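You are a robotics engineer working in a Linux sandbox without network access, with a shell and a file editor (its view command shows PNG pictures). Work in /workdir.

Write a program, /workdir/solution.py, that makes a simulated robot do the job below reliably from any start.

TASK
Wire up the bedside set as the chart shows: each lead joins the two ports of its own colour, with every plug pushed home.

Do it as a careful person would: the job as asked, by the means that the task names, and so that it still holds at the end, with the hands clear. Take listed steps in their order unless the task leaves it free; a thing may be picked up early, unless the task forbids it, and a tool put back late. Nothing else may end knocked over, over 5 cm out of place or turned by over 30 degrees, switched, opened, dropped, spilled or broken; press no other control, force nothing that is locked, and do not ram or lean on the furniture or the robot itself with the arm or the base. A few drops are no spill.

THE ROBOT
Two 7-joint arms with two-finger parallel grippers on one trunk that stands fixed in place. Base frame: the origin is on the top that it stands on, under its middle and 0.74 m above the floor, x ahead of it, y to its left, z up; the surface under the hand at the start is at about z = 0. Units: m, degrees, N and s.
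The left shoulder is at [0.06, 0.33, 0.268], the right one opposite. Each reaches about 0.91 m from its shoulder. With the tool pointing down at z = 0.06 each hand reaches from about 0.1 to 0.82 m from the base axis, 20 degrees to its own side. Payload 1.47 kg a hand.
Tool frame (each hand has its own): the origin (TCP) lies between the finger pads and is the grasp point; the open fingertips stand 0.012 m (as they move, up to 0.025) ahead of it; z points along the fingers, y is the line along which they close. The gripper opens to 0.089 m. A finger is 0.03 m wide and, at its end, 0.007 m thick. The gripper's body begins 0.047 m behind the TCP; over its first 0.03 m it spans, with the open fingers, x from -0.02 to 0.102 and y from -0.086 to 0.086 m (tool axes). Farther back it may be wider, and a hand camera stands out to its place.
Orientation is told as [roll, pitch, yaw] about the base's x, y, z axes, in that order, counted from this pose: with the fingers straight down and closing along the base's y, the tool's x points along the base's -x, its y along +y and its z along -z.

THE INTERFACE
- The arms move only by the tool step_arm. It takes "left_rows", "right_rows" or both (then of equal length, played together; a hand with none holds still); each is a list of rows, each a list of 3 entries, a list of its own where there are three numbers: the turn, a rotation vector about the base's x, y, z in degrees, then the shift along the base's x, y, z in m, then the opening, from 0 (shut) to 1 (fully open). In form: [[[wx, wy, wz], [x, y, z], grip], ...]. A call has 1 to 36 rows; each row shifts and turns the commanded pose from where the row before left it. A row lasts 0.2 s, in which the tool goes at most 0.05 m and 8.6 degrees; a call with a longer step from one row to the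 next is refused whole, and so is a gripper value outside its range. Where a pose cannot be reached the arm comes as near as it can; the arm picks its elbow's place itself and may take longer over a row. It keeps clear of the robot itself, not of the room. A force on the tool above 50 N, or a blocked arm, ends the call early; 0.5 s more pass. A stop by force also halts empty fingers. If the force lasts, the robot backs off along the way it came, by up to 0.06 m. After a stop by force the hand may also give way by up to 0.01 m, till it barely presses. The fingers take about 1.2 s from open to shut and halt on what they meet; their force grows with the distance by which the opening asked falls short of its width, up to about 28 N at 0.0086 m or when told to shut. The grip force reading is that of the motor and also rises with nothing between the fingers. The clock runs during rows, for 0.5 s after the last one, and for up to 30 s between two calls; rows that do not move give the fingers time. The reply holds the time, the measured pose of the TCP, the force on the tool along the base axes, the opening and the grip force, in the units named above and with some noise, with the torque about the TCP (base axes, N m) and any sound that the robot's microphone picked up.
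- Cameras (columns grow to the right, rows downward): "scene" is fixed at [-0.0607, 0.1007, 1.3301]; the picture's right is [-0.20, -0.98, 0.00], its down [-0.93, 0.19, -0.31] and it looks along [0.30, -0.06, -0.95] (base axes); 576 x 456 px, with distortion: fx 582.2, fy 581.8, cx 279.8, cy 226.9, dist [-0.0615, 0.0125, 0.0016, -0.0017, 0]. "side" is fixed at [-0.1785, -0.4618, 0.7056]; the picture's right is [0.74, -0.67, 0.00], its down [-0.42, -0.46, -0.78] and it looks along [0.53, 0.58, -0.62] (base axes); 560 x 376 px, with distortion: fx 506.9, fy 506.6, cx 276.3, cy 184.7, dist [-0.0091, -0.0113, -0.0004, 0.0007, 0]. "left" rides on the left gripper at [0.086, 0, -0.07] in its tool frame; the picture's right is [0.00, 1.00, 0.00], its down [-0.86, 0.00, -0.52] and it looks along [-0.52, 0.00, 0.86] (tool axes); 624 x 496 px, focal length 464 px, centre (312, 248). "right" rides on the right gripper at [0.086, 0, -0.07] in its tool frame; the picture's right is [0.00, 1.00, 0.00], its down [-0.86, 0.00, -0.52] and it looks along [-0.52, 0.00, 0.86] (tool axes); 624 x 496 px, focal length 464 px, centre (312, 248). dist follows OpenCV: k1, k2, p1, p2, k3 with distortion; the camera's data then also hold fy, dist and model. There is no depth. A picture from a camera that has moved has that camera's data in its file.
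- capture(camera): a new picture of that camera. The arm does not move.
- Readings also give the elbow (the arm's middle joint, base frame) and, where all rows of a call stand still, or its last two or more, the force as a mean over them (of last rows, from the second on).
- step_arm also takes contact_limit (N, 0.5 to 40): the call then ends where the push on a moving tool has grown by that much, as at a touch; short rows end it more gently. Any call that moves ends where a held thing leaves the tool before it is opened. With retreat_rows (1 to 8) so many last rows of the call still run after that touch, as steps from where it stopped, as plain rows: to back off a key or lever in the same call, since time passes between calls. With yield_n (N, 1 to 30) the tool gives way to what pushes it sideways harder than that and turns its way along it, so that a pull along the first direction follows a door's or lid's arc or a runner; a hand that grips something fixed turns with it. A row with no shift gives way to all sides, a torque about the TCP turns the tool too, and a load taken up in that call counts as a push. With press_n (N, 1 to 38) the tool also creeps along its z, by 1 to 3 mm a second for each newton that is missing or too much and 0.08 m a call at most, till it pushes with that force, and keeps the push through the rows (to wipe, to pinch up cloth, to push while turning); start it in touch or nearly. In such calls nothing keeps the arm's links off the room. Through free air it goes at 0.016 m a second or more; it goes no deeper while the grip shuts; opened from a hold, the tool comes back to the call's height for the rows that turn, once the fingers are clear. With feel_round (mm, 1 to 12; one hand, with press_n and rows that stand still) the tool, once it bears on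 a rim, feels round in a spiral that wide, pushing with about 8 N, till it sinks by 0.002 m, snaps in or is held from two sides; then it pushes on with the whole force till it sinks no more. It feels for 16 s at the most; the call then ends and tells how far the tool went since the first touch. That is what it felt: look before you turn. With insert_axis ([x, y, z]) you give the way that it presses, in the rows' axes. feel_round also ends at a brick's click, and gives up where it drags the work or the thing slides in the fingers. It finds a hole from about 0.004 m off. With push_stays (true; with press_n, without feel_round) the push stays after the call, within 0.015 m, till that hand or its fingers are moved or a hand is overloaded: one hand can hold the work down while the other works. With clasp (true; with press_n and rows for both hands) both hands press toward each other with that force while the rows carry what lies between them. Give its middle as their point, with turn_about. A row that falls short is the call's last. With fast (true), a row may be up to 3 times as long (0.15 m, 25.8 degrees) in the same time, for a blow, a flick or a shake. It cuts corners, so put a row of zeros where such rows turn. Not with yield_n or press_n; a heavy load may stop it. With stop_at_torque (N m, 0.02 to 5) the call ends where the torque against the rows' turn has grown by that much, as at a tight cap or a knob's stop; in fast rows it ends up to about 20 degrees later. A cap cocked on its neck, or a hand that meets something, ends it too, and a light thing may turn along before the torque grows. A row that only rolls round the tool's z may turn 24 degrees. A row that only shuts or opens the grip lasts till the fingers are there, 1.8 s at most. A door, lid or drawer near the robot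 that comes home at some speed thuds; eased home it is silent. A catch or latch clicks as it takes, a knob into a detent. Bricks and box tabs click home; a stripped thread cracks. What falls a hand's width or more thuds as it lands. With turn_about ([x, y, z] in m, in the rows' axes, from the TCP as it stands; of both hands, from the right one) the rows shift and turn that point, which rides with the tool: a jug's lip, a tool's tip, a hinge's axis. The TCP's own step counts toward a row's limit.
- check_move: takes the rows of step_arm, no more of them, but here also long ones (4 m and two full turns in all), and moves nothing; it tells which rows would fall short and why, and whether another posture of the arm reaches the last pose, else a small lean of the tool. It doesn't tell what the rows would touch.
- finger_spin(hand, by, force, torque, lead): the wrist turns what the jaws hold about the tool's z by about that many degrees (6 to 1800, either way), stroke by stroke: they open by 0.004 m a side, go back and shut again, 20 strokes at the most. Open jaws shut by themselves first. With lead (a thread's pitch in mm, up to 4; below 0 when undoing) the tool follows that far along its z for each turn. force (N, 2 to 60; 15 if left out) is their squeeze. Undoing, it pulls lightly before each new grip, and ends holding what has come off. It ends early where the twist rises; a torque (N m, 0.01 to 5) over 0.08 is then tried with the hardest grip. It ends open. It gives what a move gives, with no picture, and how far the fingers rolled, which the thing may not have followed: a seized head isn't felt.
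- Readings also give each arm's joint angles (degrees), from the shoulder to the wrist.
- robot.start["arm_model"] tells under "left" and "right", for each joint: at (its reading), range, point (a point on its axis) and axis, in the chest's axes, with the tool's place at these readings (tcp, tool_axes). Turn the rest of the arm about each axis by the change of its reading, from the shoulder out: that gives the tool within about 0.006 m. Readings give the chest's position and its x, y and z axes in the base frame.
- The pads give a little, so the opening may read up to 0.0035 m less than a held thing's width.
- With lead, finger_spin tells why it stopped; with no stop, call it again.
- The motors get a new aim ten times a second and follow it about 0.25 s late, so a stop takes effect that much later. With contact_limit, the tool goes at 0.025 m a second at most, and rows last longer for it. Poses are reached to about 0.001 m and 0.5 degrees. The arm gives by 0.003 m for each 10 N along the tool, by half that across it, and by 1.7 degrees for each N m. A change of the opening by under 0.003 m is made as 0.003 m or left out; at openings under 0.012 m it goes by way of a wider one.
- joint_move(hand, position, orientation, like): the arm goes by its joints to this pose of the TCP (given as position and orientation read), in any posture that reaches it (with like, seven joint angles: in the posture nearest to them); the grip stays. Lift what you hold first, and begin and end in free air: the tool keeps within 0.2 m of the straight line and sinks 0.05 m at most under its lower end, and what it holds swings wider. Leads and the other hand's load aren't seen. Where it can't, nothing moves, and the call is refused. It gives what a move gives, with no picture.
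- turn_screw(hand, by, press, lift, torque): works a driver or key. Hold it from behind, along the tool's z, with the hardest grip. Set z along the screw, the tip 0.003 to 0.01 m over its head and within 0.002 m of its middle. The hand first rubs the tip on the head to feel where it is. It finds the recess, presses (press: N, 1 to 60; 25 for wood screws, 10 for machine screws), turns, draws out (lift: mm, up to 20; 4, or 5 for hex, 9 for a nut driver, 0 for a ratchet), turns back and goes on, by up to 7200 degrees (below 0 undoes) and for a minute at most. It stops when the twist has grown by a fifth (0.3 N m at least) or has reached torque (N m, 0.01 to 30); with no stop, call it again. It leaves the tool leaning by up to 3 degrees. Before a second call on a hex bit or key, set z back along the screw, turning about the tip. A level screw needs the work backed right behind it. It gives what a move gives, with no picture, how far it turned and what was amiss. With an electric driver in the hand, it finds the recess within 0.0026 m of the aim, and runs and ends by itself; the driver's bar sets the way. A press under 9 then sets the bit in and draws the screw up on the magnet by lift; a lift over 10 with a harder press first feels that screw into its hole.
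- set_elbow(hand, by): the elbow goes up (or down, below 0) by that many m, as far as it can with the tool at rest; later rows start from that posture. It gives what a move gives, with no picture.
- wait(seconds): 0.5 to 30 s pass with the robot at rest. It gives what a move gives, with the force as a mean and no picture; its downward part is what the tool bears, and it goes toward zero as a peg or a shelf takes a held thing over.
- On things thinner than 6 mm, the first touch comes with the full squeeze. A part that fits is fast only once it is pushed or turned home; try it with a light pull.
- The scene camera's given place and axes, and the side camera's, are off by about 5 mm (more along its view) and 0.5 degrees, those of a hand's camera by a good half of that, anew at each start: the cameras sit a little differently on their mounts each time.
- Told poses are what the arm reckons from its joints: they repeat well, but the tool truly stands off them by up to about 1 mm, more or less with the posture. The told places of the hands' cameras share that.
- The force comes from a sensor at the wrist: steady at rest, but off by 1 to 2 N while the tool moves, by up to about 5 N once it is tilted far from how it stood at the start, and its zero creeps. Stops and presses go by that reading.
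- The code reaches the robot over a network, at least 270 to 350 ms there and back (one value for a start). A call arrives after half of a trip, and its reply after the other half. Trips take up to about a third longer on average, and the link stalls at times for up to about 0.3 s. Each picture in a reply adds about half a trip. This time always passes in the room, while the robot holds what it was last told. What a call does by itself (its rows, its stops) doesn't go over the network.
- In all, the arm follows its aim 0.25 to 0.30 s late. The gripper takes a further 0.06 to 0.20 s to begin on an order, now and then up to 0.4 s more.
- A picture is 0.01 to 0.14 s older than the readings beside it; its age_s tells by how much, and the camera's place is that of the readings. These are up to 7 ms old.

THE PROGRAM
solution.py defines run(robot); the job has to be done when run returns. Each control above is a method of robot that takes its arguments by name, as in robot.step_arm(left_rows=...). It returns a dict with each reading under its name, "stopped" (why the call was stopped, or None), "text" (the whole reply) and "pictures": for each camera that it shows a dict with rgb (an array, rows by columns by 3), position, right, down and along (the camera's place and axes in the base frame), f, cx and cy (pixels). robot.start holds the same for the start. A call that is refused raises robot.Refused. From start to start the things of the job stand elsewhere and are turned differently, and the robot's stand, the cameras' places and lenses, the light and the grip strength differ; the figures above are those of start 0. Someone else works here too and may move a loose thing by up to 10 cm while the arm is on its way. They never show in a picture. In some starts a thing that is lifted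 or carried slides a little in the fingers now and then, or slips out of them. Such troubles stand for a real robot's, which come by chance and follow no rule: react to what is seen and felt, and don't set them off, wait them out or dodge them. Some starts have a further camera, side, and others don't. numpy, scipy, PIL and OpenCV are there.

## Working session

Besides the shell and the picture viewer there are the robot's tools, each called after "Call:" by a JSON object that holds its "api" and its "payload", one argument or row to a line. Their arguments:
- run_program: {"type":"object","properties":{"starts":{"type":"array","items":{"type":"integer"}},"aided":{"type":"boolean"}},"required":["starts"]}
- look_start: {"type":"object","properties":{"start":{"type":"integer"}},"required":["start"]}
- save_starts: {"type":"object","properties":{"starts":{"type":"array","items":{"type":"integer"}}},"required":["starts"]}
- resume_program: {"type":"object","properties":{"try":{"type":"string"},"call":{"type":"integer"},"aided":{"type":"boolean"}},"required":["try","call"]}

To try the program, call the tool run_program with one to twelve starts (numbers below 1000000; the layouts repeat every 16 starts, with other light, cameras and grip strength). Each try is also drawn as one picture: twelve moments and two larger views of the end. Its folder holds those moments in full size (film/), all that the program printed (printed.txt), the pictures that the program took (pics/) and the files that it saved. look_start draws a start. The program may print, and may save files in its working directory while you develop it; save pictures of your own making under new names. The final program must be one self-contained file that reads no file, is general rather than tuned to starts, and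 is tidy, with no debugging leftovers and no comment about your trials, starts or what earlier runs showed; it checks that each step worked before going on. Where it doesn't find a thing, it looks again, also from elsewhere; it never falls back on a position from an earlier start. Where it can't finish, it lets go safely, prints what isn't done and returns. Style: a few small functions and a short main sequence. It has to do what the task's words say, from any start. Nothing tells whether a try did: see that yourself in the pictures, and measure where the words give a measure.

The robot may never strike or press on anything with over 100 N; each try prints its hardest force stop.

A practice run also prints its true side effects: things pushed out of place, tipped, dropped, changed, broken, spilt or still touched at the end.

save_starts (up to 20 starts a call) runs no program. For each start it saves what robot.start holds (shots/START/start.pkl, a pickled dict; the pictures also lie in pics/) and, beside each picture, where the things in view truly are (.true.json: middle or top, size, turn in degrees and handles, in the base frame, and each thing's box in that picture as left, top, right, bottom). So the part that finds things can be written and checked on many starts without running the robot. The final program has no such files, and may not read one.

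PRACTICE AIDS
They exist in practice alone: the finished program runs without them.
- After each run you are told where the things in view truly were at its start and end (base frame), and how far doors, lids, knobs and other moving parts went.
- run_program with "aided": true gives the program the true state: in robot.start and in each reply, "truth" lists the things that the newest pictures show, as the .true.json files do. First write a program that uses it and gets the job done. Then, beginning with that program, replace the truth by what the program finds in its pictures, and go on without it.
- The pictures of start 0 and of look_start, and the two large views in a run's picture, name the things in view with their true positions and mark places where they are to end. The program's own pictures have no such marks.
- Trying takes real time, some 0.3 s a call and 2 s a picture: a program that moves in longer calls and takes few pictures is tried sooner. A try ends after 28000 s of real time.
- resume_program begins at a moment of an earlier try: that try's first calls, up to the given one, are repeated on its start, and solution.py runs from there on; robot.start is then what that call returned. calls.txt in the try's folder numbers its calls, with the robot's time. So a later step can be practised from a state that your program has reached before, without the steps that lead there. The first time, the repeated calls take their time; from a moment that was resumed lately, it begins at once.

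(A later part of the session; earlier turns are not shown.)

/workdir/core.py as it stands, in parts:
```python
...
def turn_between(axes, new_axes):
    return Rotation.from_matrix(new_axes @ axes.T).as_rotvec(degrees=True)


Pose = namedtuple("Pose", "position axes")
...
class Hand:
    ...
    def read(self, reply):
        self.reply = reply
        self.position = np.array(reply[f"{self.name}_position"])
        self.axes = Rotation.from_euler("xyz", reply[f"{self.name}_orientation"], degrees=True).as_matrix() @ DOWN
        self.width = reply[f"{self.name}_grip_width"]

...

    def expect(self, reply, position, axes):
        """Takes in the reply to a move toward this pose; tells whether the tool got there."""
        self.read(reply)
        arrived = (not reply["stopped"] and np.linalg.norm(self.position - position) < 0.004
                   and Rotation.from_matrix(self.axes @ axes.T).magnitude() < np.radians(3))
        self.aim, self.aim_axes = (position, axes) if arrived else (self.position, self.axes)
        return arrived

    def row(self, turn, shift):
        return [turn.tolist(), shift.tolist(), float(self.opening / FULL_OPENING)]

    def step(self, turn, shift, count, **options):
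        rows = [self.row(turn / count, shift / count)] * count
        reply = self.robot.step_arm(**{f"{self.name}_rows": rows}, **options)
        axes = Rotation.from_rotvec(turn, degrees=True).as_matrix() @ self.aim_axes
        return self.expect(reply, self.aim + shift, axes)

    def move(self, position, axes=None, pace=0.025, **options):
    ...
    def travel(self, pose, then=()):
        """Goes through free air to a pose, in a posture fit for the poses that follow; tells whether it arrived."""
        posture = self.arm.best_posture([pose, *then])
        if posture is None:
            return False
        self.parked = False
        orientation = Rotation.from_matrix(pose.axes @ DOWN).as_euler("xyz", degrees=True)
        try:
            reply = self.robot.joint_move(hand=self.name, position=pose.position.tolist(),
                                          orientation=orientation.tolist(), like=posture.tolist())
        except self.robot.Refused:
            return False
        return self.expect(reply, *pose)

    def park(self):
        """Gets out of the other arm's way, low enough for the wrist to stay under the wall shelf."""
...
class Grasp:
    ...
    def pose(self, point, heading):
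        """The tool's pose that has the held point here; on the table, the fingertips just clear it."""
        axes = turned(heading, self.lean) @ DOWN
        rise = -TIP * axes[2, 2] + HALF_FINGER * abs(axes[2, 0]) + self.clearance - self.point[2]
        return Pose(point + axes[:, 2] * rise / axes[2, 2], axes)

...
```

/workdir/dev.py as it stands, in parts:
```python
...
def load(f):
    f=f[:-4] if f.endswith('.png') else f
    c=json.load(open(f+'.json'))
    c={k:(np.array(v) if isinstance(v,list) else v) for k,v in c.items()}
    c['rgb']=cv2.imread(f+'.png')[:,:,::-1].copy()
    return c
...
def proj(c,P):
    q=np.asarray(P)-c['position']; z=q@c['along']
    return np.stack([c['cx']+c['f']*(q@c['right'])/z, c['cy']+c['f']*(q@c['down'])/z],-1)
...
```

Call:
{"api": "run_program", "payload": {
  "starts": [3208,3209,3210,3211,3212,3213,3214,3215]
}}

```text
start 3208: the program ran to its end; ended at 494 s after 260 calls; force stops 0; side effects: none; picture: runs/040_start3208/film.png
truly, at the start (base frame, m): blue lead middle [0.201, 0.151, 0.002]; blue plug middle [0.328, 0.298, 0.007], turned -110.0 degrees; blue plug middle [0.296, -0.02, 0.007], turned -96.0 degrees; yellow lead middle [0.234, 0.065, 0.003]; yellow plug middle [0.28, 0.149, 0.007], turned -77.0 degrees; yellow plug middle [0.324, 0.033, 0.007], turned -61.0 degrees; green lead middle [0.319, -0.142, 0.003]; green plug middle [0.403, -0.1, 0.006], turned -111.0 degrees; green plug middle [0.377, -0.216, 0.006], turned -94.0 degrees; red lead middle [0.215, -0.193, 0.002]; red plug middle [0.325, -0.08, 0.006], turned -93.0 degrees; red plug middle [0.313, -0.316, 0.006], turned -79.0 degrees; wiring chart middle [0.644, -0.091, 0.15], turned -84.0 degrees; cordless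 handset middle [0.503, 0.362, 0.078], turned -90.0 degrees
truly, at the end (base frame, m): blue lead middle [0.298, 0.136, 0.014]; blue plug middle [0.415, 0.295, 0.036], turned -90.0 degrees; blue plug middle [0.416, -0.01, 0.036], turned -90.0 degrees; yellow lead middle [0.34, 0.1, 0.026]; yellow plug middle [0.415, 0.16, 0.036], turned -90.0 degrees; yellow plug middle [0.416, 0.04, 0.036], turned -90.0 degrees; green lead middle [0.34, -0.169, 0.026]; green plug middle [0.416, -0.11, 0.036], turned -90.0 degrees; green plug middle [0.416, -0.225, 0.036], turned -90.0 degrees; red lead middle [0.306, -0.162, 0.015]; red plug middle [0.414, -0.06, 0.035], turned -90.0 degrees; red plug middle [0.414, -0.28, 0.036], turned -90.0 degrees; cordless handset middle [0.503, 0.362, 0.078], turned -90.0 degrees
All plugs are home.

start 3209: the program ran to its end; ended at 496 s after 260 calls; force stops 0; side effects: none; picture: runs/040_start3209/film.png
truly, at the start (base frame, m): blue lead middle [0.203, 0.148, 0.002]; blue plug middle [0.32, 0.304, 0.007], turned -106.0 degrees; blue plug middle [0.31, -0.016, 0.007], turned -92.0 degrees; yellow lead middle [0.291, 0.117, 0.003]; yellow plug middle [0.341, 0.198, 0.007], turned -80.0 degrees; yellow plug middle [0.38, 0.081, 0.007], turned -64.0 degrees; green lead middle [0.3, -0.138, 0.003]; green plug middle [0.394, -0.126, 0.006], turned -130.0 degrees; green plug middle [0.331, -0.227, 0.006], turned -114.0 degrees; red lead middle [0.213, -0.22, 0.002]; red plug middle [0.265, -0.071, 0.006], turned -68.0 degrees; red plug middle [0.355, -0.289, 0.006], turned -54.0 degrees; cordless handset middle [0.503, 0.362, 0.078], turned -90.0 degrees; wiring chart middle [0.727, -0.067, 0.15],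 turned -91.0 degrees
truly, at the end (base frame, m): blue lead middle [0.298, 0.136, 0.014]; blue plug middle [0.415, 0.295, 0.036], turned -90.0 degrees; blue plug middle [0.415, -0.01, 0.036], turned -90.0 degrees; yellow lead middle [0.34, 0.101, 0.027]; yellow plug middle [0.415, 0.16, 0.036], turned -90.0 degrees; yellow plug middle [0.415, 0.04, 0.036], turned -90.0 degrees; green lead middle [0.34, -0.169, 0.029]; green plug middle [0.416, -0.11, 0.036], turned -89.0 degrees; green plug middle [0.416, -0.225, 0.036], turned -90.0 degrees; red lead middle [0.306, -0.165, 0.014]; red plug middle [0.414, -0.06, 0.036], turned -89.0 degrees; red plug middle [0.414, -0.28, 0.035], turned -90.0 degrees; cordless handset middle [0.503, 0.362, 0.078], turned -90.0 degrees
All plugs are home.

start 3210: the program ran to its end; ended at 515 s after 262 calls; force stops 0; side effects: none; picture: runs/040_start3210/film.png
truly, at the start (base frame, m): blue lead middle [0.211, 0.273, 0.002]; blue plug middle [0.347, 0.412, 0.007], turned -113.0 degrees; blue plug middle [0.295, 0.096, 0.007], turned -99.0 degrees; yellow lead middle [0.311, 0.273, 0.003]; yellow plug middle [0.405, 0.291, 0.007], turned -127.0 degrees; yellow plug middle [0.345, 0.183, 0.007], turned -111.0 degrees; green lead middle [0.243, -0.119, 0.003]; green plug middle [0.269, -0.029, 0.006], turned -63.0 degrees; green plug middle [0.337, -0.126, 0.006], turned -47.0 degrees; red lead middle [0.215, -0.113, 0.002]; red plug middle [0.282, 0.03, 0.006], turned -74.0 degrees; red plug middle [0.348, -0.196, 0.006], turned -60.0 degrees; cordless handset middle [0.503, 0.462, 0.078], turned -90.0 degrees; wiring chart middle [0.634, 0.109, 0.15], turned -95.0 degrees
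truly, at the end (base frame, m): blue lead middle [0.298, 0.236, 0.014]; blue plug middle [0.416, 0.395, 0.036], turned -90.0 degrees; blue plug middle [0.416, 0.09, 0.036], turned -90.0 degrees; yellow lead middle [0.34, 0.2, 0.026]; yellow plug middle [0.416, 0.26, 0.036], turned -90.0 degrees; yellow plug middle [0.415, 0.14, 0.036], turned -90.0 degrees; green lead middle [0.34, -0.069, 0.026]; green plug middle [0.415, -0.01, 0.035], turned -90.0 degrees; green plug middle [0.416, -0.125, 0.036], turned -90.0 degrees; red lead middle [0.307, -0.063, 0.015]; red plug middle [0.414, 0.04, 0.036], turned -90.0 degrees; red plug middle [0.414, -0.18, 0.036], turned -90.0 degrees; cordless handset middle [0.503, 0.462, 0.078], turned -90.0 degrees
All plugs are home.

start 3211: the program ran to its end; ended at 891 s after 424 calls; force stops 0; side effects: none; picture: runs/040_start3211/film.png
truly, at the start (base frame, m): blue lead middle [0.187, 0.239, 0.003]; blue plug middle [0.296, 0.401, 0.007], turned -103.0 degrees; blue plug middle [0.299, 0.07, 0.008], turned -96.0 degrees; yellow lead middle [0.264, 0.253, 0.003]; yellow plug middle [0.346, 0.303, 0.007], turned -107.0 degrees; yellow plug middle [0.327, 0.181, 0.007], turned -91.0 degrees; green lead middle [0.251, -0.06, 0.004]; green plug middle [0.337, -0.022, 0.006], turned -113.0 degrees; green plug middle [0.306, -0.136, 0.006], turned -97.0 degrees; red lead middle [0.286, -0.021, 0.002]; red plug middle [0.373, 0.111, 0.006], turned -82.0 degrees; red plug middle [0.406, -0.122, 0.006], turned -68.0 degrees; cordless handset middle [0.503, 0.462, 0.078], turned -90.0 degrees; wiring chart middle [0.624, 0.204, 0.15], turned -97.0 degrees
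truly, at the end (base frame, m): blue lead middle [0.3, 0.232, 0.013]; blue plug middle [0.416, 0.395, 0.036], turned -90.0 degrees; blue plug middle [0.416, 0.09, 0.036], turned -90.0 degrees; yellow lead middle [0.34, 0.2, 0.026]; yellow plug middle [0.416, 0.26, 0.036], turned -90.0 degrees; yellow plug middle [0.416, 0.14, 0.036], turned -90.0 degrees; green lead middle [0.34, -0.071, 0.029]; green plug middle [0.416, -0.01, 0.036], turned -90.0 degrees; green plug middle [0.416, -0.125, 0.036], turned -90.0 degrees; red lead middle [0.308, -0.059, 0.013]; red plug middle [0.413, 0.04, 0.035], turned -92.0 degrees; red plug middle [0.414, -0.18, 0.035], turned -90.0 degrees; cordless handset middle [0.503, 0.462, 0.078], turned -90.0 degrees
A green plug slipped out of the fingers.
A green plug could not be gripped.
All plugs are home.

start 3212: the program ran to its end; ended at 598 s after 304 calls; force stops 0; side effects: none; picture: runs/040_start3212/film.png
truly, at the start (base frame, m): blue lead middle [0.257, 0.133, 0.002]; blue plug middle [0.354, 0.301, 0.007], turned -99.0 degrees; blue plug middle [0.383, -0.018, 0.007], turned -86.0 degrees; yellow lead middle [0.258, 0.093, 0.003]; yellow plug middle [0.333, 0.152, 0.007], turned -100.0 degrees; yellow plug middle [0.329, 0.029, 0.007], turned -84.0 degrees; green lead middle [0.237, -0.18, 0.003]; green plug middle [0.294, -0.105, 0.006], turned -84.0 degrees; green plug middle [0.323, -0.22, 0.006], turned -68.0 degrees; red lead middle [0.253, -0.119, 0.002]; red plug middle [0.406, -0.076, 0.006], turned -122.0 degrees; red plug middle [0.278, -0.274, 0.006], turned -109.0 degrees; cordless handset middle [0.503, 0.362, 0.078], turned -90.0 degrees; wiring chart middle [0.686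, -0.083, 0.15], turned -91.0 degrees
truly, at the end (base frame, m): blue lead middle [0.298, 0.135, 0.014]; blue plug middle [0.416, 0.295, 0.036], turned -90.0 degrees; blue plug middle [0.416, -0.01, 0.036], turned -90.0 degrees; yellow lead middle [0.34, 0.1, 0.026]; yellow plug middle [0.416, 0.16, 0.036], turned -90.0 degrees; yellow plug middle [0.415, 0.04, 0.036], turned -90.0 degrees; green lead middle [0.34, -0.169, 0.026]; green plug middle [0.416, -0.11, 0.036], turned -90.0 degrees; green plug middle [0.416, -0.225, 0.036], turned -90.0 degrees; red lead middle [0.306, -0.165, 0.014]; red plug middle [0.414, -0.06, 0.035], turned -90.0 degrees; red plug middle [0.414, -0.28, 0.036], turned -90.0 degrees; cordless handset middle [0.503, 0.362, 0.078], turned -90.0 degrees
All plugs are home.

start 3213: the program ran to its end; ended at 604 s after 286 calls; force stops 0; side effects: none; picture: runs/040_start3213/film.png
truly, at the start (base frame, m): blue lead middle [0.137, 0.125, 0.002]; blue plug middle [0.296, 0.236, 0.007], turned -124.0 degrees; blue plug middle [0.185, -0.064, 0.007], turned -110.0 degrees; yellow lead middle [0.291, 0.114, 0.003]; yellow plug middle [0.387, 0.121, 0.007], turned -134.0 degrees; yellow plug middle [0.314, 0.021, 0.007], turned -118.0 degrees; green lead middle [0.269, -0.182, 0.003]; green plug middle [0.325, -0.106, 0.006], turned -84.0 degrees; green plug middle [0.354, -0.221, 0.006], turned -68.0 degrees; red lead middle [0.225, -0.174, 0.002]; red plug middle [0.263, -0.055, 0.006], turned -78.0 degrees; red plug middle [0.313, -0.285, 0.006], turned -64.0 degrees; wiring chart middle [0.629, 0.052, 0.15], turned -98.0 degrees; cordless handset middle [0.503, 0.362, 0.078], turned -90.0 degrees
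truly, at the end (base frame, m): blue lead middle [0.298, 0.136, 0.014]; blue plug middle [0.415, 0.295, 0.036], turned -90.0 degrees; blue plug middle [0.416, -0.01, 0.036], turned -90.0 degrees; yellow lead middle [0.34, 0.101, 0.027]; yellow plug middle [0.415, 0.16, 0.036], turned -90.0 degrees; yellow plug middle [0.415, 0.04, 0.036], turned -90.0 degrees; green lead middle [0.34, -0.17, 0.027]; green plug middle [0.416, -0.11, 0.036], turned -89.0 degrees; green plug middle [0.416, -0.225, 0.036], turned -89.0 degrees; red lead middle [0.351, -0.161, 0.017]; red plug middle [0.414, -0.061, 0.036], turned -87.0 degrees; red plug middle [0.414, -0.28, 0.036], turned -89.0 degrees; cordless handset middle [0.503, 0.362, 0.078], turned -90.0 degrees
All plugs are home.

start 3214: the program ran to its end; ended at 551 s after 284 calls; force stops 0; side effects: none; picture: runs/040_start3214/film.png
truly, at the start (base frame, m): blue lead middle [0.166, 0.129, 0.002]; blue plug middle [0.269, 0.294, 0.007], turned -101.0 degrees; blue plug middle [0.285, -0.026, 0.007], turned -87.0 degrees; yellow lead middle [0.316, 0.076, 0.003]; yellow plug middle [0.401, 0.121, 0.007], turned -110.0 degrees; yellow plug middle [0.375, 0.0, 0.007], turned -94.0 degrees; green lead middle [0.276, -0.156, 0.003]; green plug middle [0.365, -0.123, 0.006], turned -117.0 degrees; green plug middle [0.327, -0.236, 0.006], turned -100.0 degrees; red lead middle [0.247, -0.177, 0.002]; red plug middle [0.352, -0.059, 0.006], turned -90.0 degrees; red plug middle [0.352, -0.295, 0.006], turned -76.0 degrees; wiring chart middle [0.606, -0.05, 0.15], turned -89.0 degrees; cordless handset middle [0.503, 0.362, 0.078], turned -90.0 degrees
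truly, at the end (base frame, m): blue lead middle [0.299, 0.133, 0.014]; blue plug middle [0.415, 0.295, 0.036], turned -90.0 degrees; blue plug middle [0.415, -0.01, 0.036], turned -90.0 degrees; yellow lead middle [0.34, 0.1, 0.025]; yellow plug middle [0.415, 0.16, 0.036], turned -90.0 degrees; yellow plug middle [0.415, 0.04, 0.036], turned -90.0 degrees; green lead middle [0.339, -0.167, 0.031]; green plug middle [0.416, -0.11, 0.036], turned -90.0 degrees; green plug middle [0.416, -0.225, 0.036], turned -90.0 degrees; red lead middle [0.306, -0.164, 0.015]; red plug middle [0.414, -0.06, 0.036], turned -90.0 degrees; red plug middle [0.414, -0.28, 0.036], turned -90.0 degrees; cordless handset middle [0.503, 0.362, 0.078], turned -90.0 degrees
All plugs are home.

start 3215: the program ran to its end; ended at 660 s after 343 calls; force stops 0; side effects: none; picture: runs/040_start3215/film.png
truly, at the start (base frame, m): blue lead middle [0.188, 0.158, 0.002]; blue plug middle [0.341, 0.278, 0.007], turned -121.0 degrees; blue plug middle [0.247, -0.028, 0.007], turned -107.0 degrees; yellow lead middle [0.286, 0.135, 0.003]; yellow plug middle [0.369, 0.182, 0.007], turned -108.0 degrees; yellow plug middle [0.347, 0.061, 0.007], turned -92.0 degrees; green lead middle [0.296, -0.198, 0.004]; green plug middle [0.351, -0.139, 0.006], turned -93.0 degrees; green plug middle [0.38, -0.21, 0.006], turned -52.0 degrees; red lead middle [0.305, -0.267, 0.002]; red plug middle [0.404, -0.142, 0.006], turned -82.0 degrees; red plug middle [0.417, -0.378, 0.006], turned -74.0 degrees; cordless handset middle [0.503, 0.362, 0.078], turned -90.0 degrees; wiring chart middle [0.671, 0.023, 0.15], turned -91.0 degrees
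truly, at the end (base frame, m): blue lead middle [0.298, 0.136, 0.014]; blue plug middle [0.416, 0.295, 0.036], turned -90.0 degrees; blue plug middle [0.415, -0.01, 0.036], turned -90.0 degrees; yellow lead middle [0.34, 0.1, 0.027]; yellow plug middle [0.415, 0.16, 0.036], turned -90.0 degrees; yellow plug middle [0.415, 0.04, 0.036], turned -90.0 degrees; green lead middle [0.34, -0.169, 0.026]; green plug middle [0.416, -0.11, 0.036], turned -90.0 degrees; green plug middle [0.415, -0.225, 0.036], turned -90.0 degrees; red lead middle [0.306, -0.166, 0.015]; red plug middle [0.414, -0.06, 0.036], turned -90.0 degrees; red plug middle [0.414, -0.28, 0.036], turned -90.0 degrees; cordless handset middle [0.503, 0.362, 0.078], turned -90.0 degrees
A red plug looks short of home and is pushed again.
All plugs are home.
```

```bash
cd /workdir; python3 - <<'EOF'
import glob,cv2,numpy as np
from dev import *
out=[]
for run in ('039_start3200','039_start3203'):
    fs=sorted(glob.glob(f'runs/{run}/pics/*_left.png')+glob.glob(f'runs/{run}/pics/*_right.png'))[-8:]
    row=[]
    ys=[-0.28,-0.225,-0.11,-0.06,-0.01,0.04,0.16,0.295]
    for f,y in zip(fs,ys):
        c=load(f); u,v=proj(c,[0.418,y,0.036]).astype(int)
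        im=c['rgb'][v-55:v+55,u-40:u+40][::-1,::-1,::-1]
        row.append(cv2.resize(im,None,fx=2.2,fy=2.2,interpolation=cv2.INTER_CUBIC))
    out.append(np.hstack(row))
cv2.imwrite('v/end3200.png',np.vstack(out))
EOF
```

```text
(no output)
```

View /workdir/v/end3200.png

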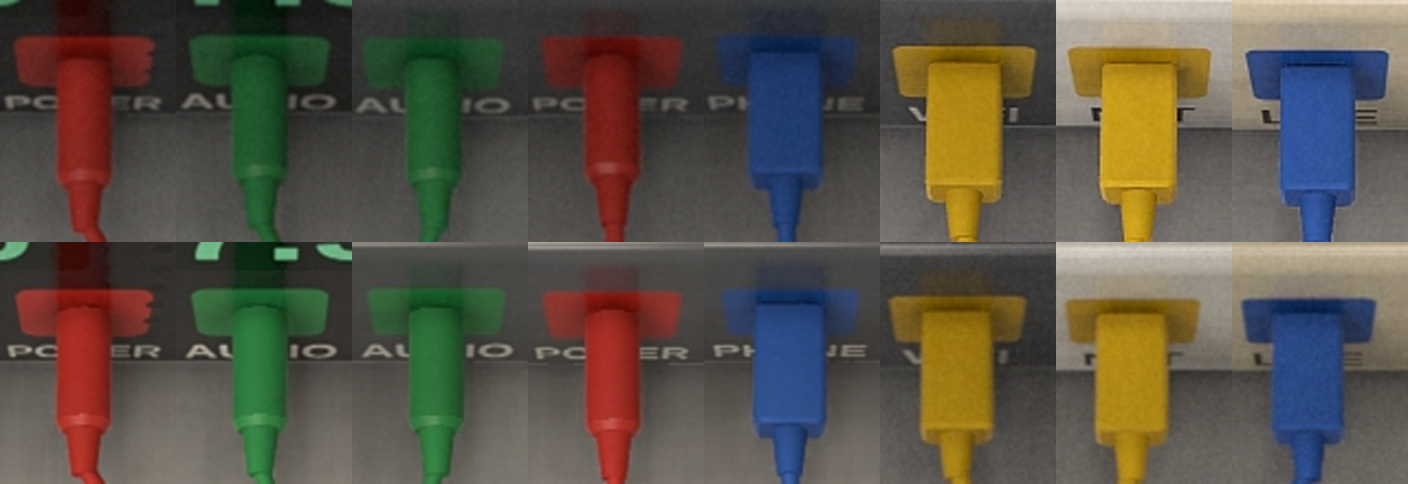

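```bash
cd /workdir; python3 - <<'EOF'
import glob,cv2,numpy as np
from dev import *
out=[]
ys=np.array([-0.28,-0.225,-0.11,-0.06,-0.01,0.04,0.16,0.295])
for d in sorted(glob.glob('runs/039_*')+glob.glob('runs/040_*')):
    n=int(d.split('start')[1])%16; off=np.array([-0.05,-0.05,0]) if n==7 else np.array([0,0.1,0]) if n in(10,11) else np.zeros(3)
    fs=sorted(glob.glob(f'{d}/pics/*_left.png')+glob.glob(f'{d}/pics/*_right.png'))[-8:]
    row=[]
    for k in (0,3):
        c=load(fs[k]); u,v=proj(c,off+[0.420,ys[k],0.036]).astype(int)
        im=c['rgb'][v-48:v+48,u-36:u+36][::-1,::-1,::-1]
        im=cv2.resize(im,None,fx=2.3,fy=2.3,interpolation=cv2.INTER_CUBIC); im=np.clip(im*(110/np.median(im)),0,255).astype(np.uint8)
        cv2.putText(im,d[-4:],(2,14),0,0.5,(255,255,0),1); row.append(im)
    out.append(np.hstack(row))
cv2.imwrite('v/reds.png',np.vstack([np.hstack(out[i:i+4]) for i in range(0,16,4)]))
EOF
```

```text
(no output)
```

View /workdir/v/reds.png

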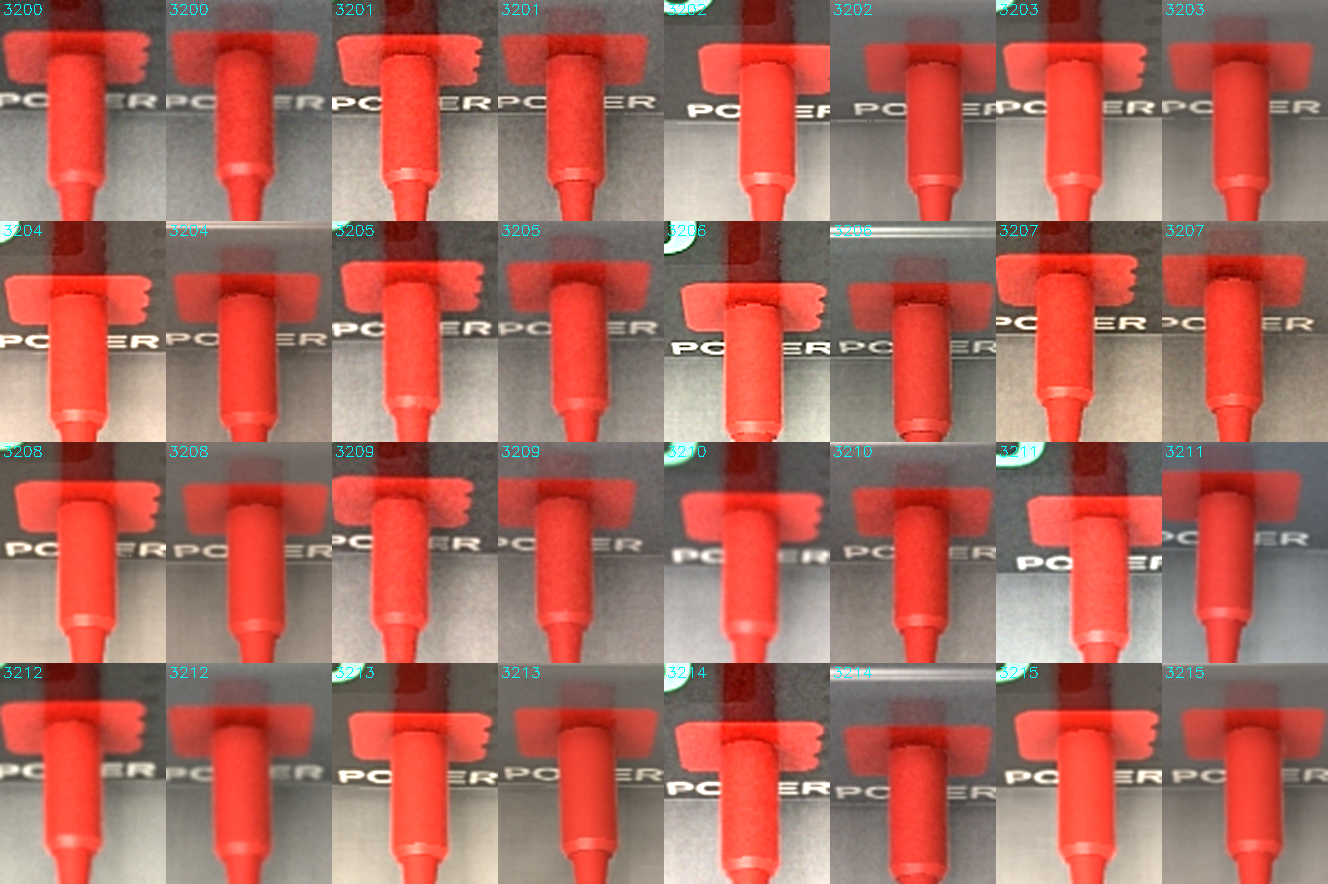

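View /workdir/runs/040_start3213/film.png

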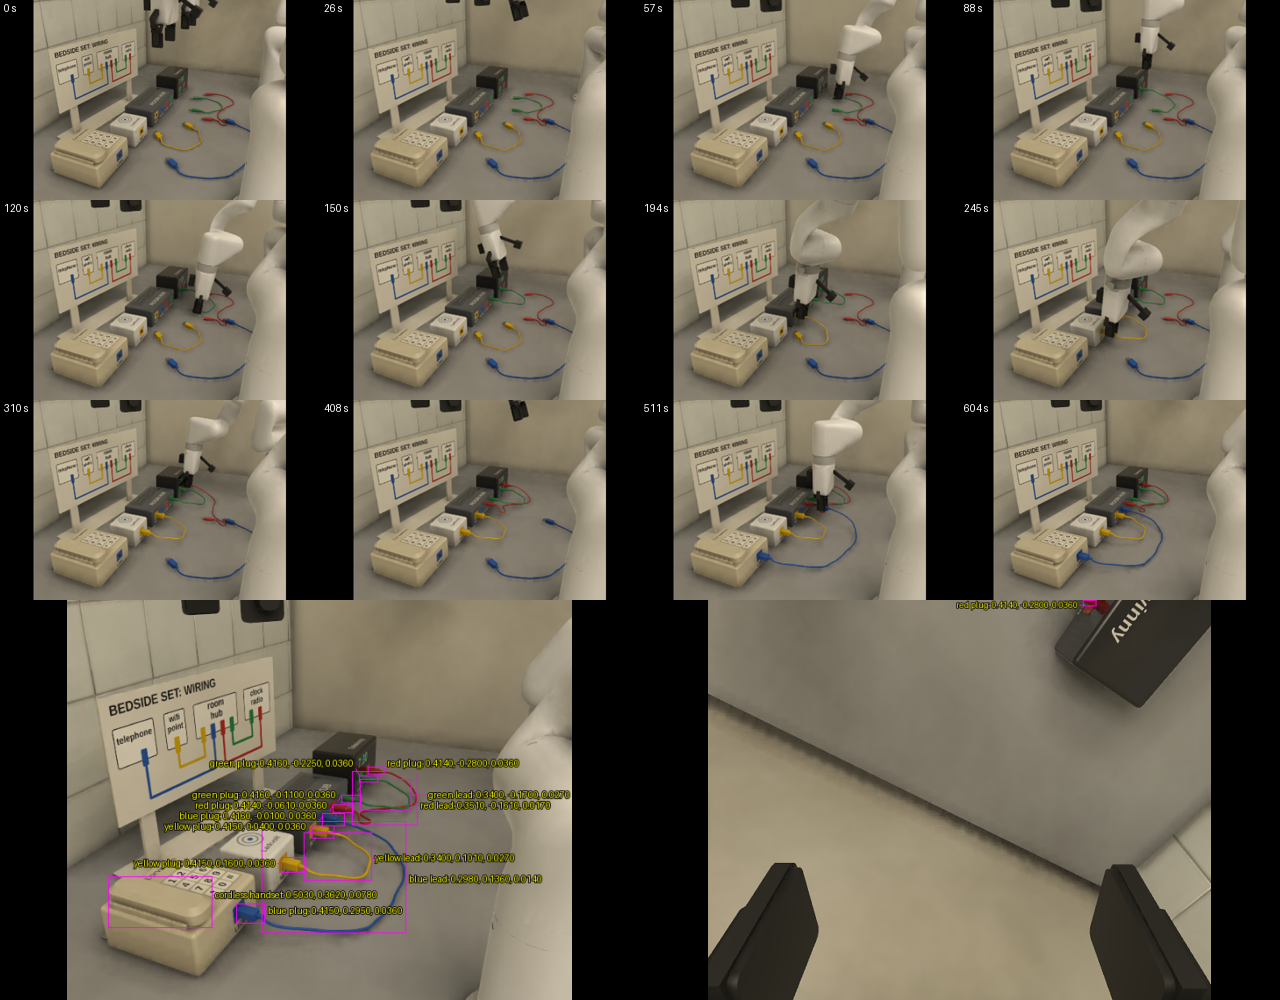

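```bash
cd /workdir; python3 - <<'EOF'
s=open('core.py').read()
a=s.index('    def expect(self, reply, position, axes):'); b=s.index('    def row(self, turn, shift):')
s=s[:a]+'''    def order(self, control, pose, **arguments):
        """Orders a move toward this pose and takes in the reply; tells whether the tool got there."""
        try:
            self.read(control(**arguments))
        except self.robot.Refused:
            return False
        arrived = (not self.reply["stopped"] and np.linalg.norm(self.position - pose.position) < 0.004
                   and np.linalg.norm(turn_between(pose.axes, self.axes)) < 3)
        self.aim, self.aim_axes = pose if arrived else (self.position, self.axes)
        return arrived

'''+s[b:]
old='''        reply = self.robot.step_arm(**{f"{self.name}_rows": rows}, **options)
        axes = Rotation.from_rotvec(turn, degrees=True).as_matrix() @ self.aim_axes
        return self.expect(reply, self.aim + shift, axes)
'''
new='''        pose = Pose(self.aim + shift, Rotation.from_rotvec(turn, degrees=True).as_matrix() @ self.aim_axes)
        return self.order(self.robot.step_arm, pose, **{f"{self.name}_rows": rows}, **options)
'''
assert old in s; s=s.replace(old,new)
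old='''        try:
            reply = self.robot.joint_move(hand=self.name, position=pose.position.tolist(),
                                          orientation=orientation.tolist(), like=posture.tolist())
        except self.robot.Refused:
            return False
        return self.expect(reply, *pose)
'''
new='''        return self.order(self.robot.joint_move, pose, hand=self.name, position=pose.position.tolist(),
                          orientation=orientation.tolist(), like=posture.tolist())
'''
assert old in s; s=s.replace(old,new)
open('core.py','w').write(s)
EOF
grep -n "expect(" core.py; grep -n "\.travel(" core.py | cut -c1-140; awk 'length>120' core.py; python3 -c "import core"; cp core.py solution.py; cp core.py core_v8.py; grep -n -i -E "open\(|pickle|truth|trial|start [0-9]|debug|TODO" solution.py; wc -l solution.py
```

```text
533:            self.parked = self.travel(tool_pose([0.33, side * (self.arm.outer_limit - 0.07), 0.44], side * 60, 0))
759:    if not (hand.travel(Pose(above - port.inward * max(0.03 - port.gap(above), 0), axes))
760:            or hand.travel(at_level(planned.start, HOVER))):
783:    if not (hand.travel(above, route) and hand.can_follow(route) and hand.move(position + 0.055 * UP)):
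882:        if hand.travel(tool_pose(level(port.place - 0.035 * port.inward, HOVER), port.heading, 18)):
923:    if hand.travel(at_level(hold, HOVER), [hold, home]) and hand.move(hold.position, pace=0.005, contact_limit=4):
939:        hand.travel(tool_pose([0.30 + 0.1 * y + ahead, side * (y - inward), 0.18], side * 65 * y, -18))
962:        hand.travel(tool_pose(level(middle + offset, 0.36), ports[0].heading, 18))
971:    hand.travel(tool_pose(level(port.place + turned(port.heading) @ [-back, aside, 0], 0.19), port.heading, 18))
1030 solution.py
```

Call:
{"api": "run_program", "payload": {
  "starts": [4800,4801,4802,4803,4804,4805,4806,4807]
}}

```text
start 4800: the program ran to its end; ended at 574 s after 299 calls; force stops 0; side effects: none; picture: runs/041_start4800/film.png
truly, at the start (base frame, m): blue lead middle [0.189, 0.124, 0.002]; blue plug middle [0.268, 0.302, 0.007], turned -93.0 degrees; blue plug middle [0.33, -0.012, 0.007], turned -79.0 degrees; yellow lead middle [0.264, 0.165, 0.003]; yellow plug middle [0.351, 0.206, 0.007], turned -113.0 degrees; yellow plug middle [0.318, 0.086, 0.007], turned -97.0 degrees; green lead middle [0.309, -0.179, 0.003]; green plug middle [0.397, -0.143, 0.006], turned -115.0 degrees; green plug middle [0.363, -0.257, 0.006], turned -99.0 degrees; red lead middle [0.286, -0.194, 0.002]; red plug middle [0.381, -0.069, 0.006], turned -86.0 degrees; red plug middle [0.399, -0.304, 0.006], turned -72.0 degrees; wiring chart middle [0.699, 0.023, 0.15], turned -99.0 degrees; cordless handset middle [0.503, 0.362, 0.078], turned -90.0 degrees
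truly, at the end (base frame, m): blue lead middle [0.299, 0.133, 0.014]; blue plug middle [0.415, 0.295, 0.036], turned -90.0 degrees; blue plug middle [0.416, -0.01, 0.036], turned -90.0 degrees; yellow lead middle [0.34, 0.101, 0.026]; yellow plug middle [0.415, 0.16, 0.036], turned -90.0 degrees; yellow plug middle [0.415, 0.04, 0.036], turned -90.0 degrees; green lead middle [0.339, -0.168, 0.031]; green plug middle [0.416, -0.11, 0.036], turned -90.0 degrees; green plug middle [0.416, -0.225, 0.036], turned -90.0 degrees; red lead middle [0.306, -0.165, 0.014]; red plug middle [0.414, -0.06, 0.035], turned -89.0 degrees; red plug middle [0.414, -0.28, 0.036], turned -90.0 degrees; cordless handset middle [0.503, 0.362, 0.078], turned -90.0 degrees
All plugs are home.

start 4801: the program ran to its end; ended at 721 s after 352 calls; force stops 0; side effects: none; picture: runs/041_start4801/film.png
truly, at the start (base frame, m): blue lead middle [0.215, 0.133, 0.002]; blue plug middle [0.302, 0.307, 0.007], turned -96.0 degrees; blue plug middle [0.348, -0.01, 0.007], turned -82.0 degrees; yellow lead middle [0.287, 0.162, 0.003]; yellow plug middle [0.382, 0.176, 0.007], turned -130.0 degrees; yellow plug middle [0.317, 0.071, 0.007], turned -114.0 degrees; green lead middle [0.247, -0.224, 0.004]; green plug middle [0.279, -0.138, 0.006], turned -66.0 degrees; green plug middle [0.338, -0.226, 0.006], turned -44.0 degrees; red lead middle [0.29, -0.243, 0.002]; red plug middle [0.413, -0.145, 0.006], turned -101.0 degrees; red plug middle [0.373, -0.377, 0.006], turned -86.0 degrees; cordless handset middle [0.503, 0.362, 0.078], turned -90.0 degrees; wiring chart middle [0.679, -0.052, 0.15], turned -81.0 degrees
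truly, at the end (base frame, m): blue lead middle [0.299, 0.133, 0.014]; blue plug middle [0.415, 0.295, 0.036], turned -90.0 degrees; blue plug middle [0.415, -0.01, 0.036], turned -90.0 degrees; yellow lead middle [0.34, 0.101, 0.026]; yellow plug middle [0.415, 0.16, 0.036], turned -90.0 degrees; yellow plug middle [0.415, 0.04, 0.036], turned -90.0 degrees; green lead middle [0.341, -0.169, 0.026]; green plug middle [0.416, -0.11, 0.036], turned -90.0 degrees; green plug middle [0.416, -0.225, 0.036], turned -90.0 degrees; red lead middle [0.306, -0.166, 0.015]; red plug middle [0.414, -0.06, 0.036], turned -89.0 degrees; red plug middle [0.414, -0.28, 0.036], turned -89.0 degrees; cordless handset middle [0.503, 0.362, 0.078], turned -90.0 degrees
All plugs are home.

start 4802: the program ran to its end; ended at 538 s after 282 calls; force stops 0; side effects: none; picture: runs/041_start4802/film.png
truly, at the start (base frame, m): blue lead middle [0.261, 0.136, 0.002]; blue plug middle [0.374, 0.294, 0.007], turned -104.0 degrees; blue plug middle [0.372, -0.026, 0.007], turned -90.0 degrees; yellow lead middle [0.268, 0.137, 0.003]; yellow plug middle [0.357, 0.171, 0.007], turned -117.0 degrees; yellow plug middle [0.318, 0.054, 0.007], turned -101.0 degrees; green lead middle [0.305, -0.208, 0.003]; green plug middle [0.346, -0.123, 0.006], turned -73.0 degrees; green plug middle [0.396, -0.23, 0.006], turned -57.0 degrees; red lead middle [0.353, -0.277, 0.003]; red plug middle [0.463, -0.163, 0.006], turned -93.0 degrees; red plug middle [0.452, -0.399, 0.006], turned -79.0 degrees; cordless handset middle [0.503, 0.362, 0.078], turned -90.0 degrees; wiring chart middle [0.664, -0.01, 0.15], turned -102.0 degrees
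truly, at the end (base frame, m): blue lead middle [0.298, 0.136, 0.014]; blue plug middle [0.416, 0.295, 0.036], turned -90.0 degrees; blue plug middle [0.415, -0.01, 0.036], turned -90.0 degrees; yellow lead middle [0.34, 0.101, 0.026]; yellow plug middle [0.415, 0.16, 0.036], turned -90.0 degrees; yellow plug middle [0.416, 0.04, 0.036], turned -90.0 degrees; green lead middle [0.339, -0.167, 0.031]; green plug middle [0.416, -0.11, 0.036], turned -90.0 degrees; green plug middle [0.416, -0.225, 0.036], turned -90.0 degrees; red lead middle [0.306, -0.164, 0.015]; red plug middle [0.414, -0.06, 0.036], turned -90.0 degrees; red plug middle [0.414, -0.28, 0.036], turned -90.0 degrees; cordless handset middle [0.503, 0.362, 0.078], turned -90.0 degrees
All plugs are home.

start 4803: the program ran to its end; ended at 499 s after 261 calls; force stops 0; side effects: none; picture: runs/041_start4803/film.png
truly, at the start (base frame, m): blue lead middle [0.215, 0.2, 0.002]; blue plug middle [0.378, 0.307, 0.007], turned -126.0 degrees; blue plug middle [0.259, 0.009, 0.007], turned -112.0 degrees; yellow lead middle [0.253, 0.16, 0.003]; yellow plug middle [0.347, 0.177, 0.007], turned -128.0 degrees; yellow plug middle [0.286, 0.07, 0.007], turned -112.0 degrees; green lead middle [0.285, -0.168, 0.003]; green plug middle [0.371, -0.128, 0.006], turned -112.0 degrees; green plug middle [0.342, -0.243, 0.006], turned -96.0 degrees; red lead middle [0.232, -0.155, 0.002]; red plug middle [0.352, -0.053, 0.006], turned -98.0 degrees; red plug middle [0.319, -0.286, 0.006], turned -84.0 degrees; cordless handset middle [0.503, 0.362, 0.078], turned -90.0 degrees; wiring chart middle [0.657, 0.056, 0.15], turned -94.0 degrees
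truly, at the end (base frame, m): blue lead middle [0.298, 0.136, 0.014]; blue plug middle [0.415, 0.295, 0.036], turned -90.0 degrees; blue plug middle [0.415, -0.01, 0.036], turned -90.0 degrees; yellow lead middle [0.34, 0.101, 0.027]; yellow plug middle [0.415, 0.16, 0.036], turned -90.0 degrees; yellow plug middle [0.415, 0.04, 0.036], turned -90.0 degrees; green lead middle [0.34, -0.169, 0.027]; green plug middle [0.416, -0.11, 0.036], turned -89.0 degrees; green plug middle [0.416, -0.225, 0.036], turned -90.0 degrees; red lead middle [0.306, -0.164, 0.015]; red plug middle [0.414, -0.06, 0.036], turned -89.0 degrees; red plug middle [0.414, -0.28, 0.036], turned -90.0 degrees; cordless handset middle [0.503, 0.362, 0.078], turned -90.0 degrees
All plugs are home.

start 4804: the program ran to its end; ended at 497 s after 265 calls; force stops 0; side effects: none; picture: runs/041_start4804/film.png
truly, at the start (base frame, m): blue lead middle [0.278, 0.169, 0.002]; blue plug middle [0.398, 0.322, 0.007], turned -107.0 degrees; blue plug middle [0.381, 0.003, 0.007], turned -93.0 degrees; yellow lead middle [0.306, 0.106, 0.003]; yellow plug middle [0.386, 0.158, 0.007], turned -105.0 degrees; yellow plug middle [0.371, 0.035, 0.007], turned -89.0 degrees; green lead middle [0.254, -0.182, 0.003]; green plug middle [0.332, -0.13, 0.006], turned -103.0 degrees; green plug middle [0.322, -0.248, 0.006], turned -88.0 degrees; red lead middle [0.272, -0.176, 0.004]; red plug middle [0.402, -0.097, 0.006], turned -108.0 degrees; red plug middle [0.342, -0.324, 0.006], turned -100.0 degrees; wiring chart middle [0.649, 0.142, 0.15], turned -93.0 degrees; cordless handset middle [0.503, 0.362, 0.078], turned -90.0 degrees
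truly, at the end (base frame, m): blue lead middle [0.298, 0.136, 0.014]; blue plug middle [0.415, 0.295, 0.036], turned -90.0 degrees; blue plug middle [0.416, -0.01, 0.036], turned -90.0 degrees; yellow lead middle [0.34, 0.101, 0.026]; yellow plug middle [0.415, 0.16, 0.036], turned -90.0 degrees; yellow plug middle [0.416, 0.04, 0.036], turned -90.0 degrees; green lead middle [0.34, -0.169, 0.026]; green plug middle [0.416, -0.11, 0.036], turned -90.0 degrees; green plug middle [0.416, -0.225, 0.036], turned -90.0 degrees; red lead middle [0.306, -0.166, 0.014]; red plug middle [0.414, -0.06, 0.035], turned -90.0 degrees; red plug middle [0.414, -0.28, 0.036], turned -90.0 degrees; cordless handset middle [0.503, 0.362, 0.078], turned -90.0 degrees
All plugs are home.

start 4805: the program ran to its end; ended at 567 s after 298 calls; force stops 1, the hardest at 59 N; side effects: none; picture: runs/041_start4805/film.png
truly, at the start (base frame, m): blue lead middle [0.245, 0.166, 0.002]; blue plug middle [0.367, 0.318, 0.007], turned -108.0 degrees; blue plug middle [0.346, -0.002, 0.007], turned -94.0 degrees; yellow lead middle [0.248, 0.155, 0.003]; yellow plug middle [0.338, 0.189, 0.007], turned -117.0 degrees; yellow plug middle [0.297, 0.073, 0.007], turned -101.0 degrees; green lead middle [0.264, -0.132, 0.003]; green plug middle [0.352, -0.11, 0.006], turned -125.0 degrees; green plug middle [0.309, -0.218, 0.006], turned -109.0 degrees; red lead middle [0.275, -0.185, 0.002]; red plug middle [0.355, -0.05, 0.006], turned -76.0 degrees; red plug middle [0.404, -0.28, 0.006], turned -69.0 degrees; wiring chart middle [0.632, -0.003, 0.15], turned -94.0 degrees; cordless handset middle [0.503, 0.362, 0.078], turned -90.0 degrees
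truly, at the end (base frame, m): blue lead middle [0.298, 0.136, 0.014]; blue plug middle [0.415, 0.295, 0.036], turned -90.0 degrees; blue plug middle [0.416, -0.01, 0.036], turned -90.0 degrees; yellow lead middle [0.34, 0.101, 0.026]; yellow plug middle [0.415, 0.16, 0.036], turned -90.0 degrees; yellow plug middle [0.415, 0.04, 0.036], turned -90.0 degrees; green lead middle [0.34, -0.168, 0.032]; green plug middle [0.416, -0.11, 0.036], turned -90.0 degrees; green plug middle [0.416, -0.225, 0.036], turned -90.0 degrees; red lead middle [0.307, -0.164, 0.015]; red plug middle [0.414, -0.06, 0.036], turned -90.0 degrees; red plug middle [0.414, -0.28, 0.036], turned -90.0 degrees; cordless handset middle [0.503, 0.362, 0.078], turned -90.0 degrees
A red plug looks short of home and is pushed again.
A red plug slipped out of the fingers.
All plugs are home.

start 4806: the program ran to its end; ended at 701 s after 349 calls; force stops 0; side effects: none; picture: runs/041_start4806/film.png
truly, at the start (base frame, m): blue lead middle [0.205, 0.139, 0.002]; blue plug middle [0.321, 0.295, 0.007], turned -105.0 degrees; blue plug middle [0.313, -0.025, 0.007], turned -91.0 degrees; yellow lead middle [0.306, 0.06, 0.003]; yellow plug middle [0.344, 0.148, 0.007], turned -72.0 degrees; yellow plug middle [0.399, 0.037, 0.007], turned -56.0 degrees; green lead middle [0.243, -0.206, 0.005]; green plug middle [0.289, -0.126, 0.007], turned -78.0 degrees; green plug middle [0.333, -0.233, 0.006], turned -59.0 degrees; red lead middle [0.262, -0.227, 0.002]; red plug middle [0.372, -0.115, 0.006], turned -94.0 degrees; red plug middle [0.364, -0.35, 0.006], turned -83.0 degrees; cordless handset middle [0.503, 0.362, 0.078], turned -90.0 degrees; wiring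 chart middle [0.707, -0.057, 0.15], turned -93.0 degrees
truly, at the end (base frame, m): blue lead middle [0.298, 0.136, 0.014]; blue plug middle [0.416, 0.295, 0.036], turned -90.0 degrees; blue plug middle [0.416, -0.01, 0.036], turned -90.0 degrees; yellow lead middle [0.34, 0.1, 0.026]; yellow plug middle [0.415, 0.16, 0.036], turned -90.0 degrees; yellow plug middle [0.415, 0.04, 0.036], turned -90.0 degrees; green lead middle [0.34, -0.17, 0.026]; green plug middle [0.416, -0.11, 0.036], turned -90.0 degrees; green plug middle [0.416, -0.225, 0.036], turned -90.0 degrees; red lead middle [0.306, -0.165, 0.015]; red plug middle [0.414, -0.06, 0.036], turned -90.0 degrees; red plug middle [0.414, -0.28, 0.036], turned -90.0 degrees; cordless handset middle [0.503, 0.362, 0.078], turned -90.0 degrees
All plugs are home.

start 4807: the program ran to its end; ended at 540 s after 283 calls; force stops 0; side effects: none; picture: runs/041_start4807/film.png
truly, at the start (base frame, m): blue lead middle [0.146, 0.062, 0.002]; blue plug middle [0.201, 0.248, 0.007], turned -86.0 degrees; blue plug middle [0.302, -0.056, 0.007], turned -72.0 degrees; yellow lead middle [0.233, 0.102, 0.003]; yellow plug middle [0.319, 0.144, 0.007], turned -112.0 degrees; yellow plug middle [0.289, 0.024, 0.007], turned -96.0 degrees; green lead middle [0.209, -0.247, 0.005]; green plug middle [0.24, -0.16, 0.007], turned -67.0 degrees; green plug middle [0.305, -0.259, 0.006], turned -53.0 degrees; red lead middle [0.211, -0.23, 0.004]; red plug middle [0.307, -0.1, 0.006], turned -81.0 degrees; red plug middle [0.321, -0.335, 0.006], turned -65.0 degrees; wiring chart middle [0.641, 0.014, 0.15], turned -82.0 degrees; cordless handset middle [0.453, 0.312, 0.078], turned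 -90.0 degrees
truly, at the end (base frame, m): blue lead middle [0.248, 0.085, 0.014]; blue plug middle [0.365, 0.245, 0.036], turned -90.0 degrees; blue plug middle [0.366, -0.06, 0.036], turned -90.0 degrees; yellow lead middle [0.29, 0.051, 0.026]; yellow plug middle [0.365, 0.11, 0.036], turned -90.0 degrees; yellow plug middle [0.365, -0.01, 0.036], turned -90.0 degrees; green lead middle [0.29, -0.222, 0.026]; green plug middle [0.366, -0.16, 0.036], turned -90.0 degrees; green plug middle [0.366, -0.275, 0.036], turned -90.0 degrees; red lead middle [0.266, -0.19, 0.017]; red plug middle [0.364, -0.11, 0.035], turned -91.0 degrees; red plug middle [0.364, -0.33, 0.036], turned -90.0 degrees; cordless handset middle [0.453, 0.312, 0.078], turned -90.0 degrees
All plugs are home.
```

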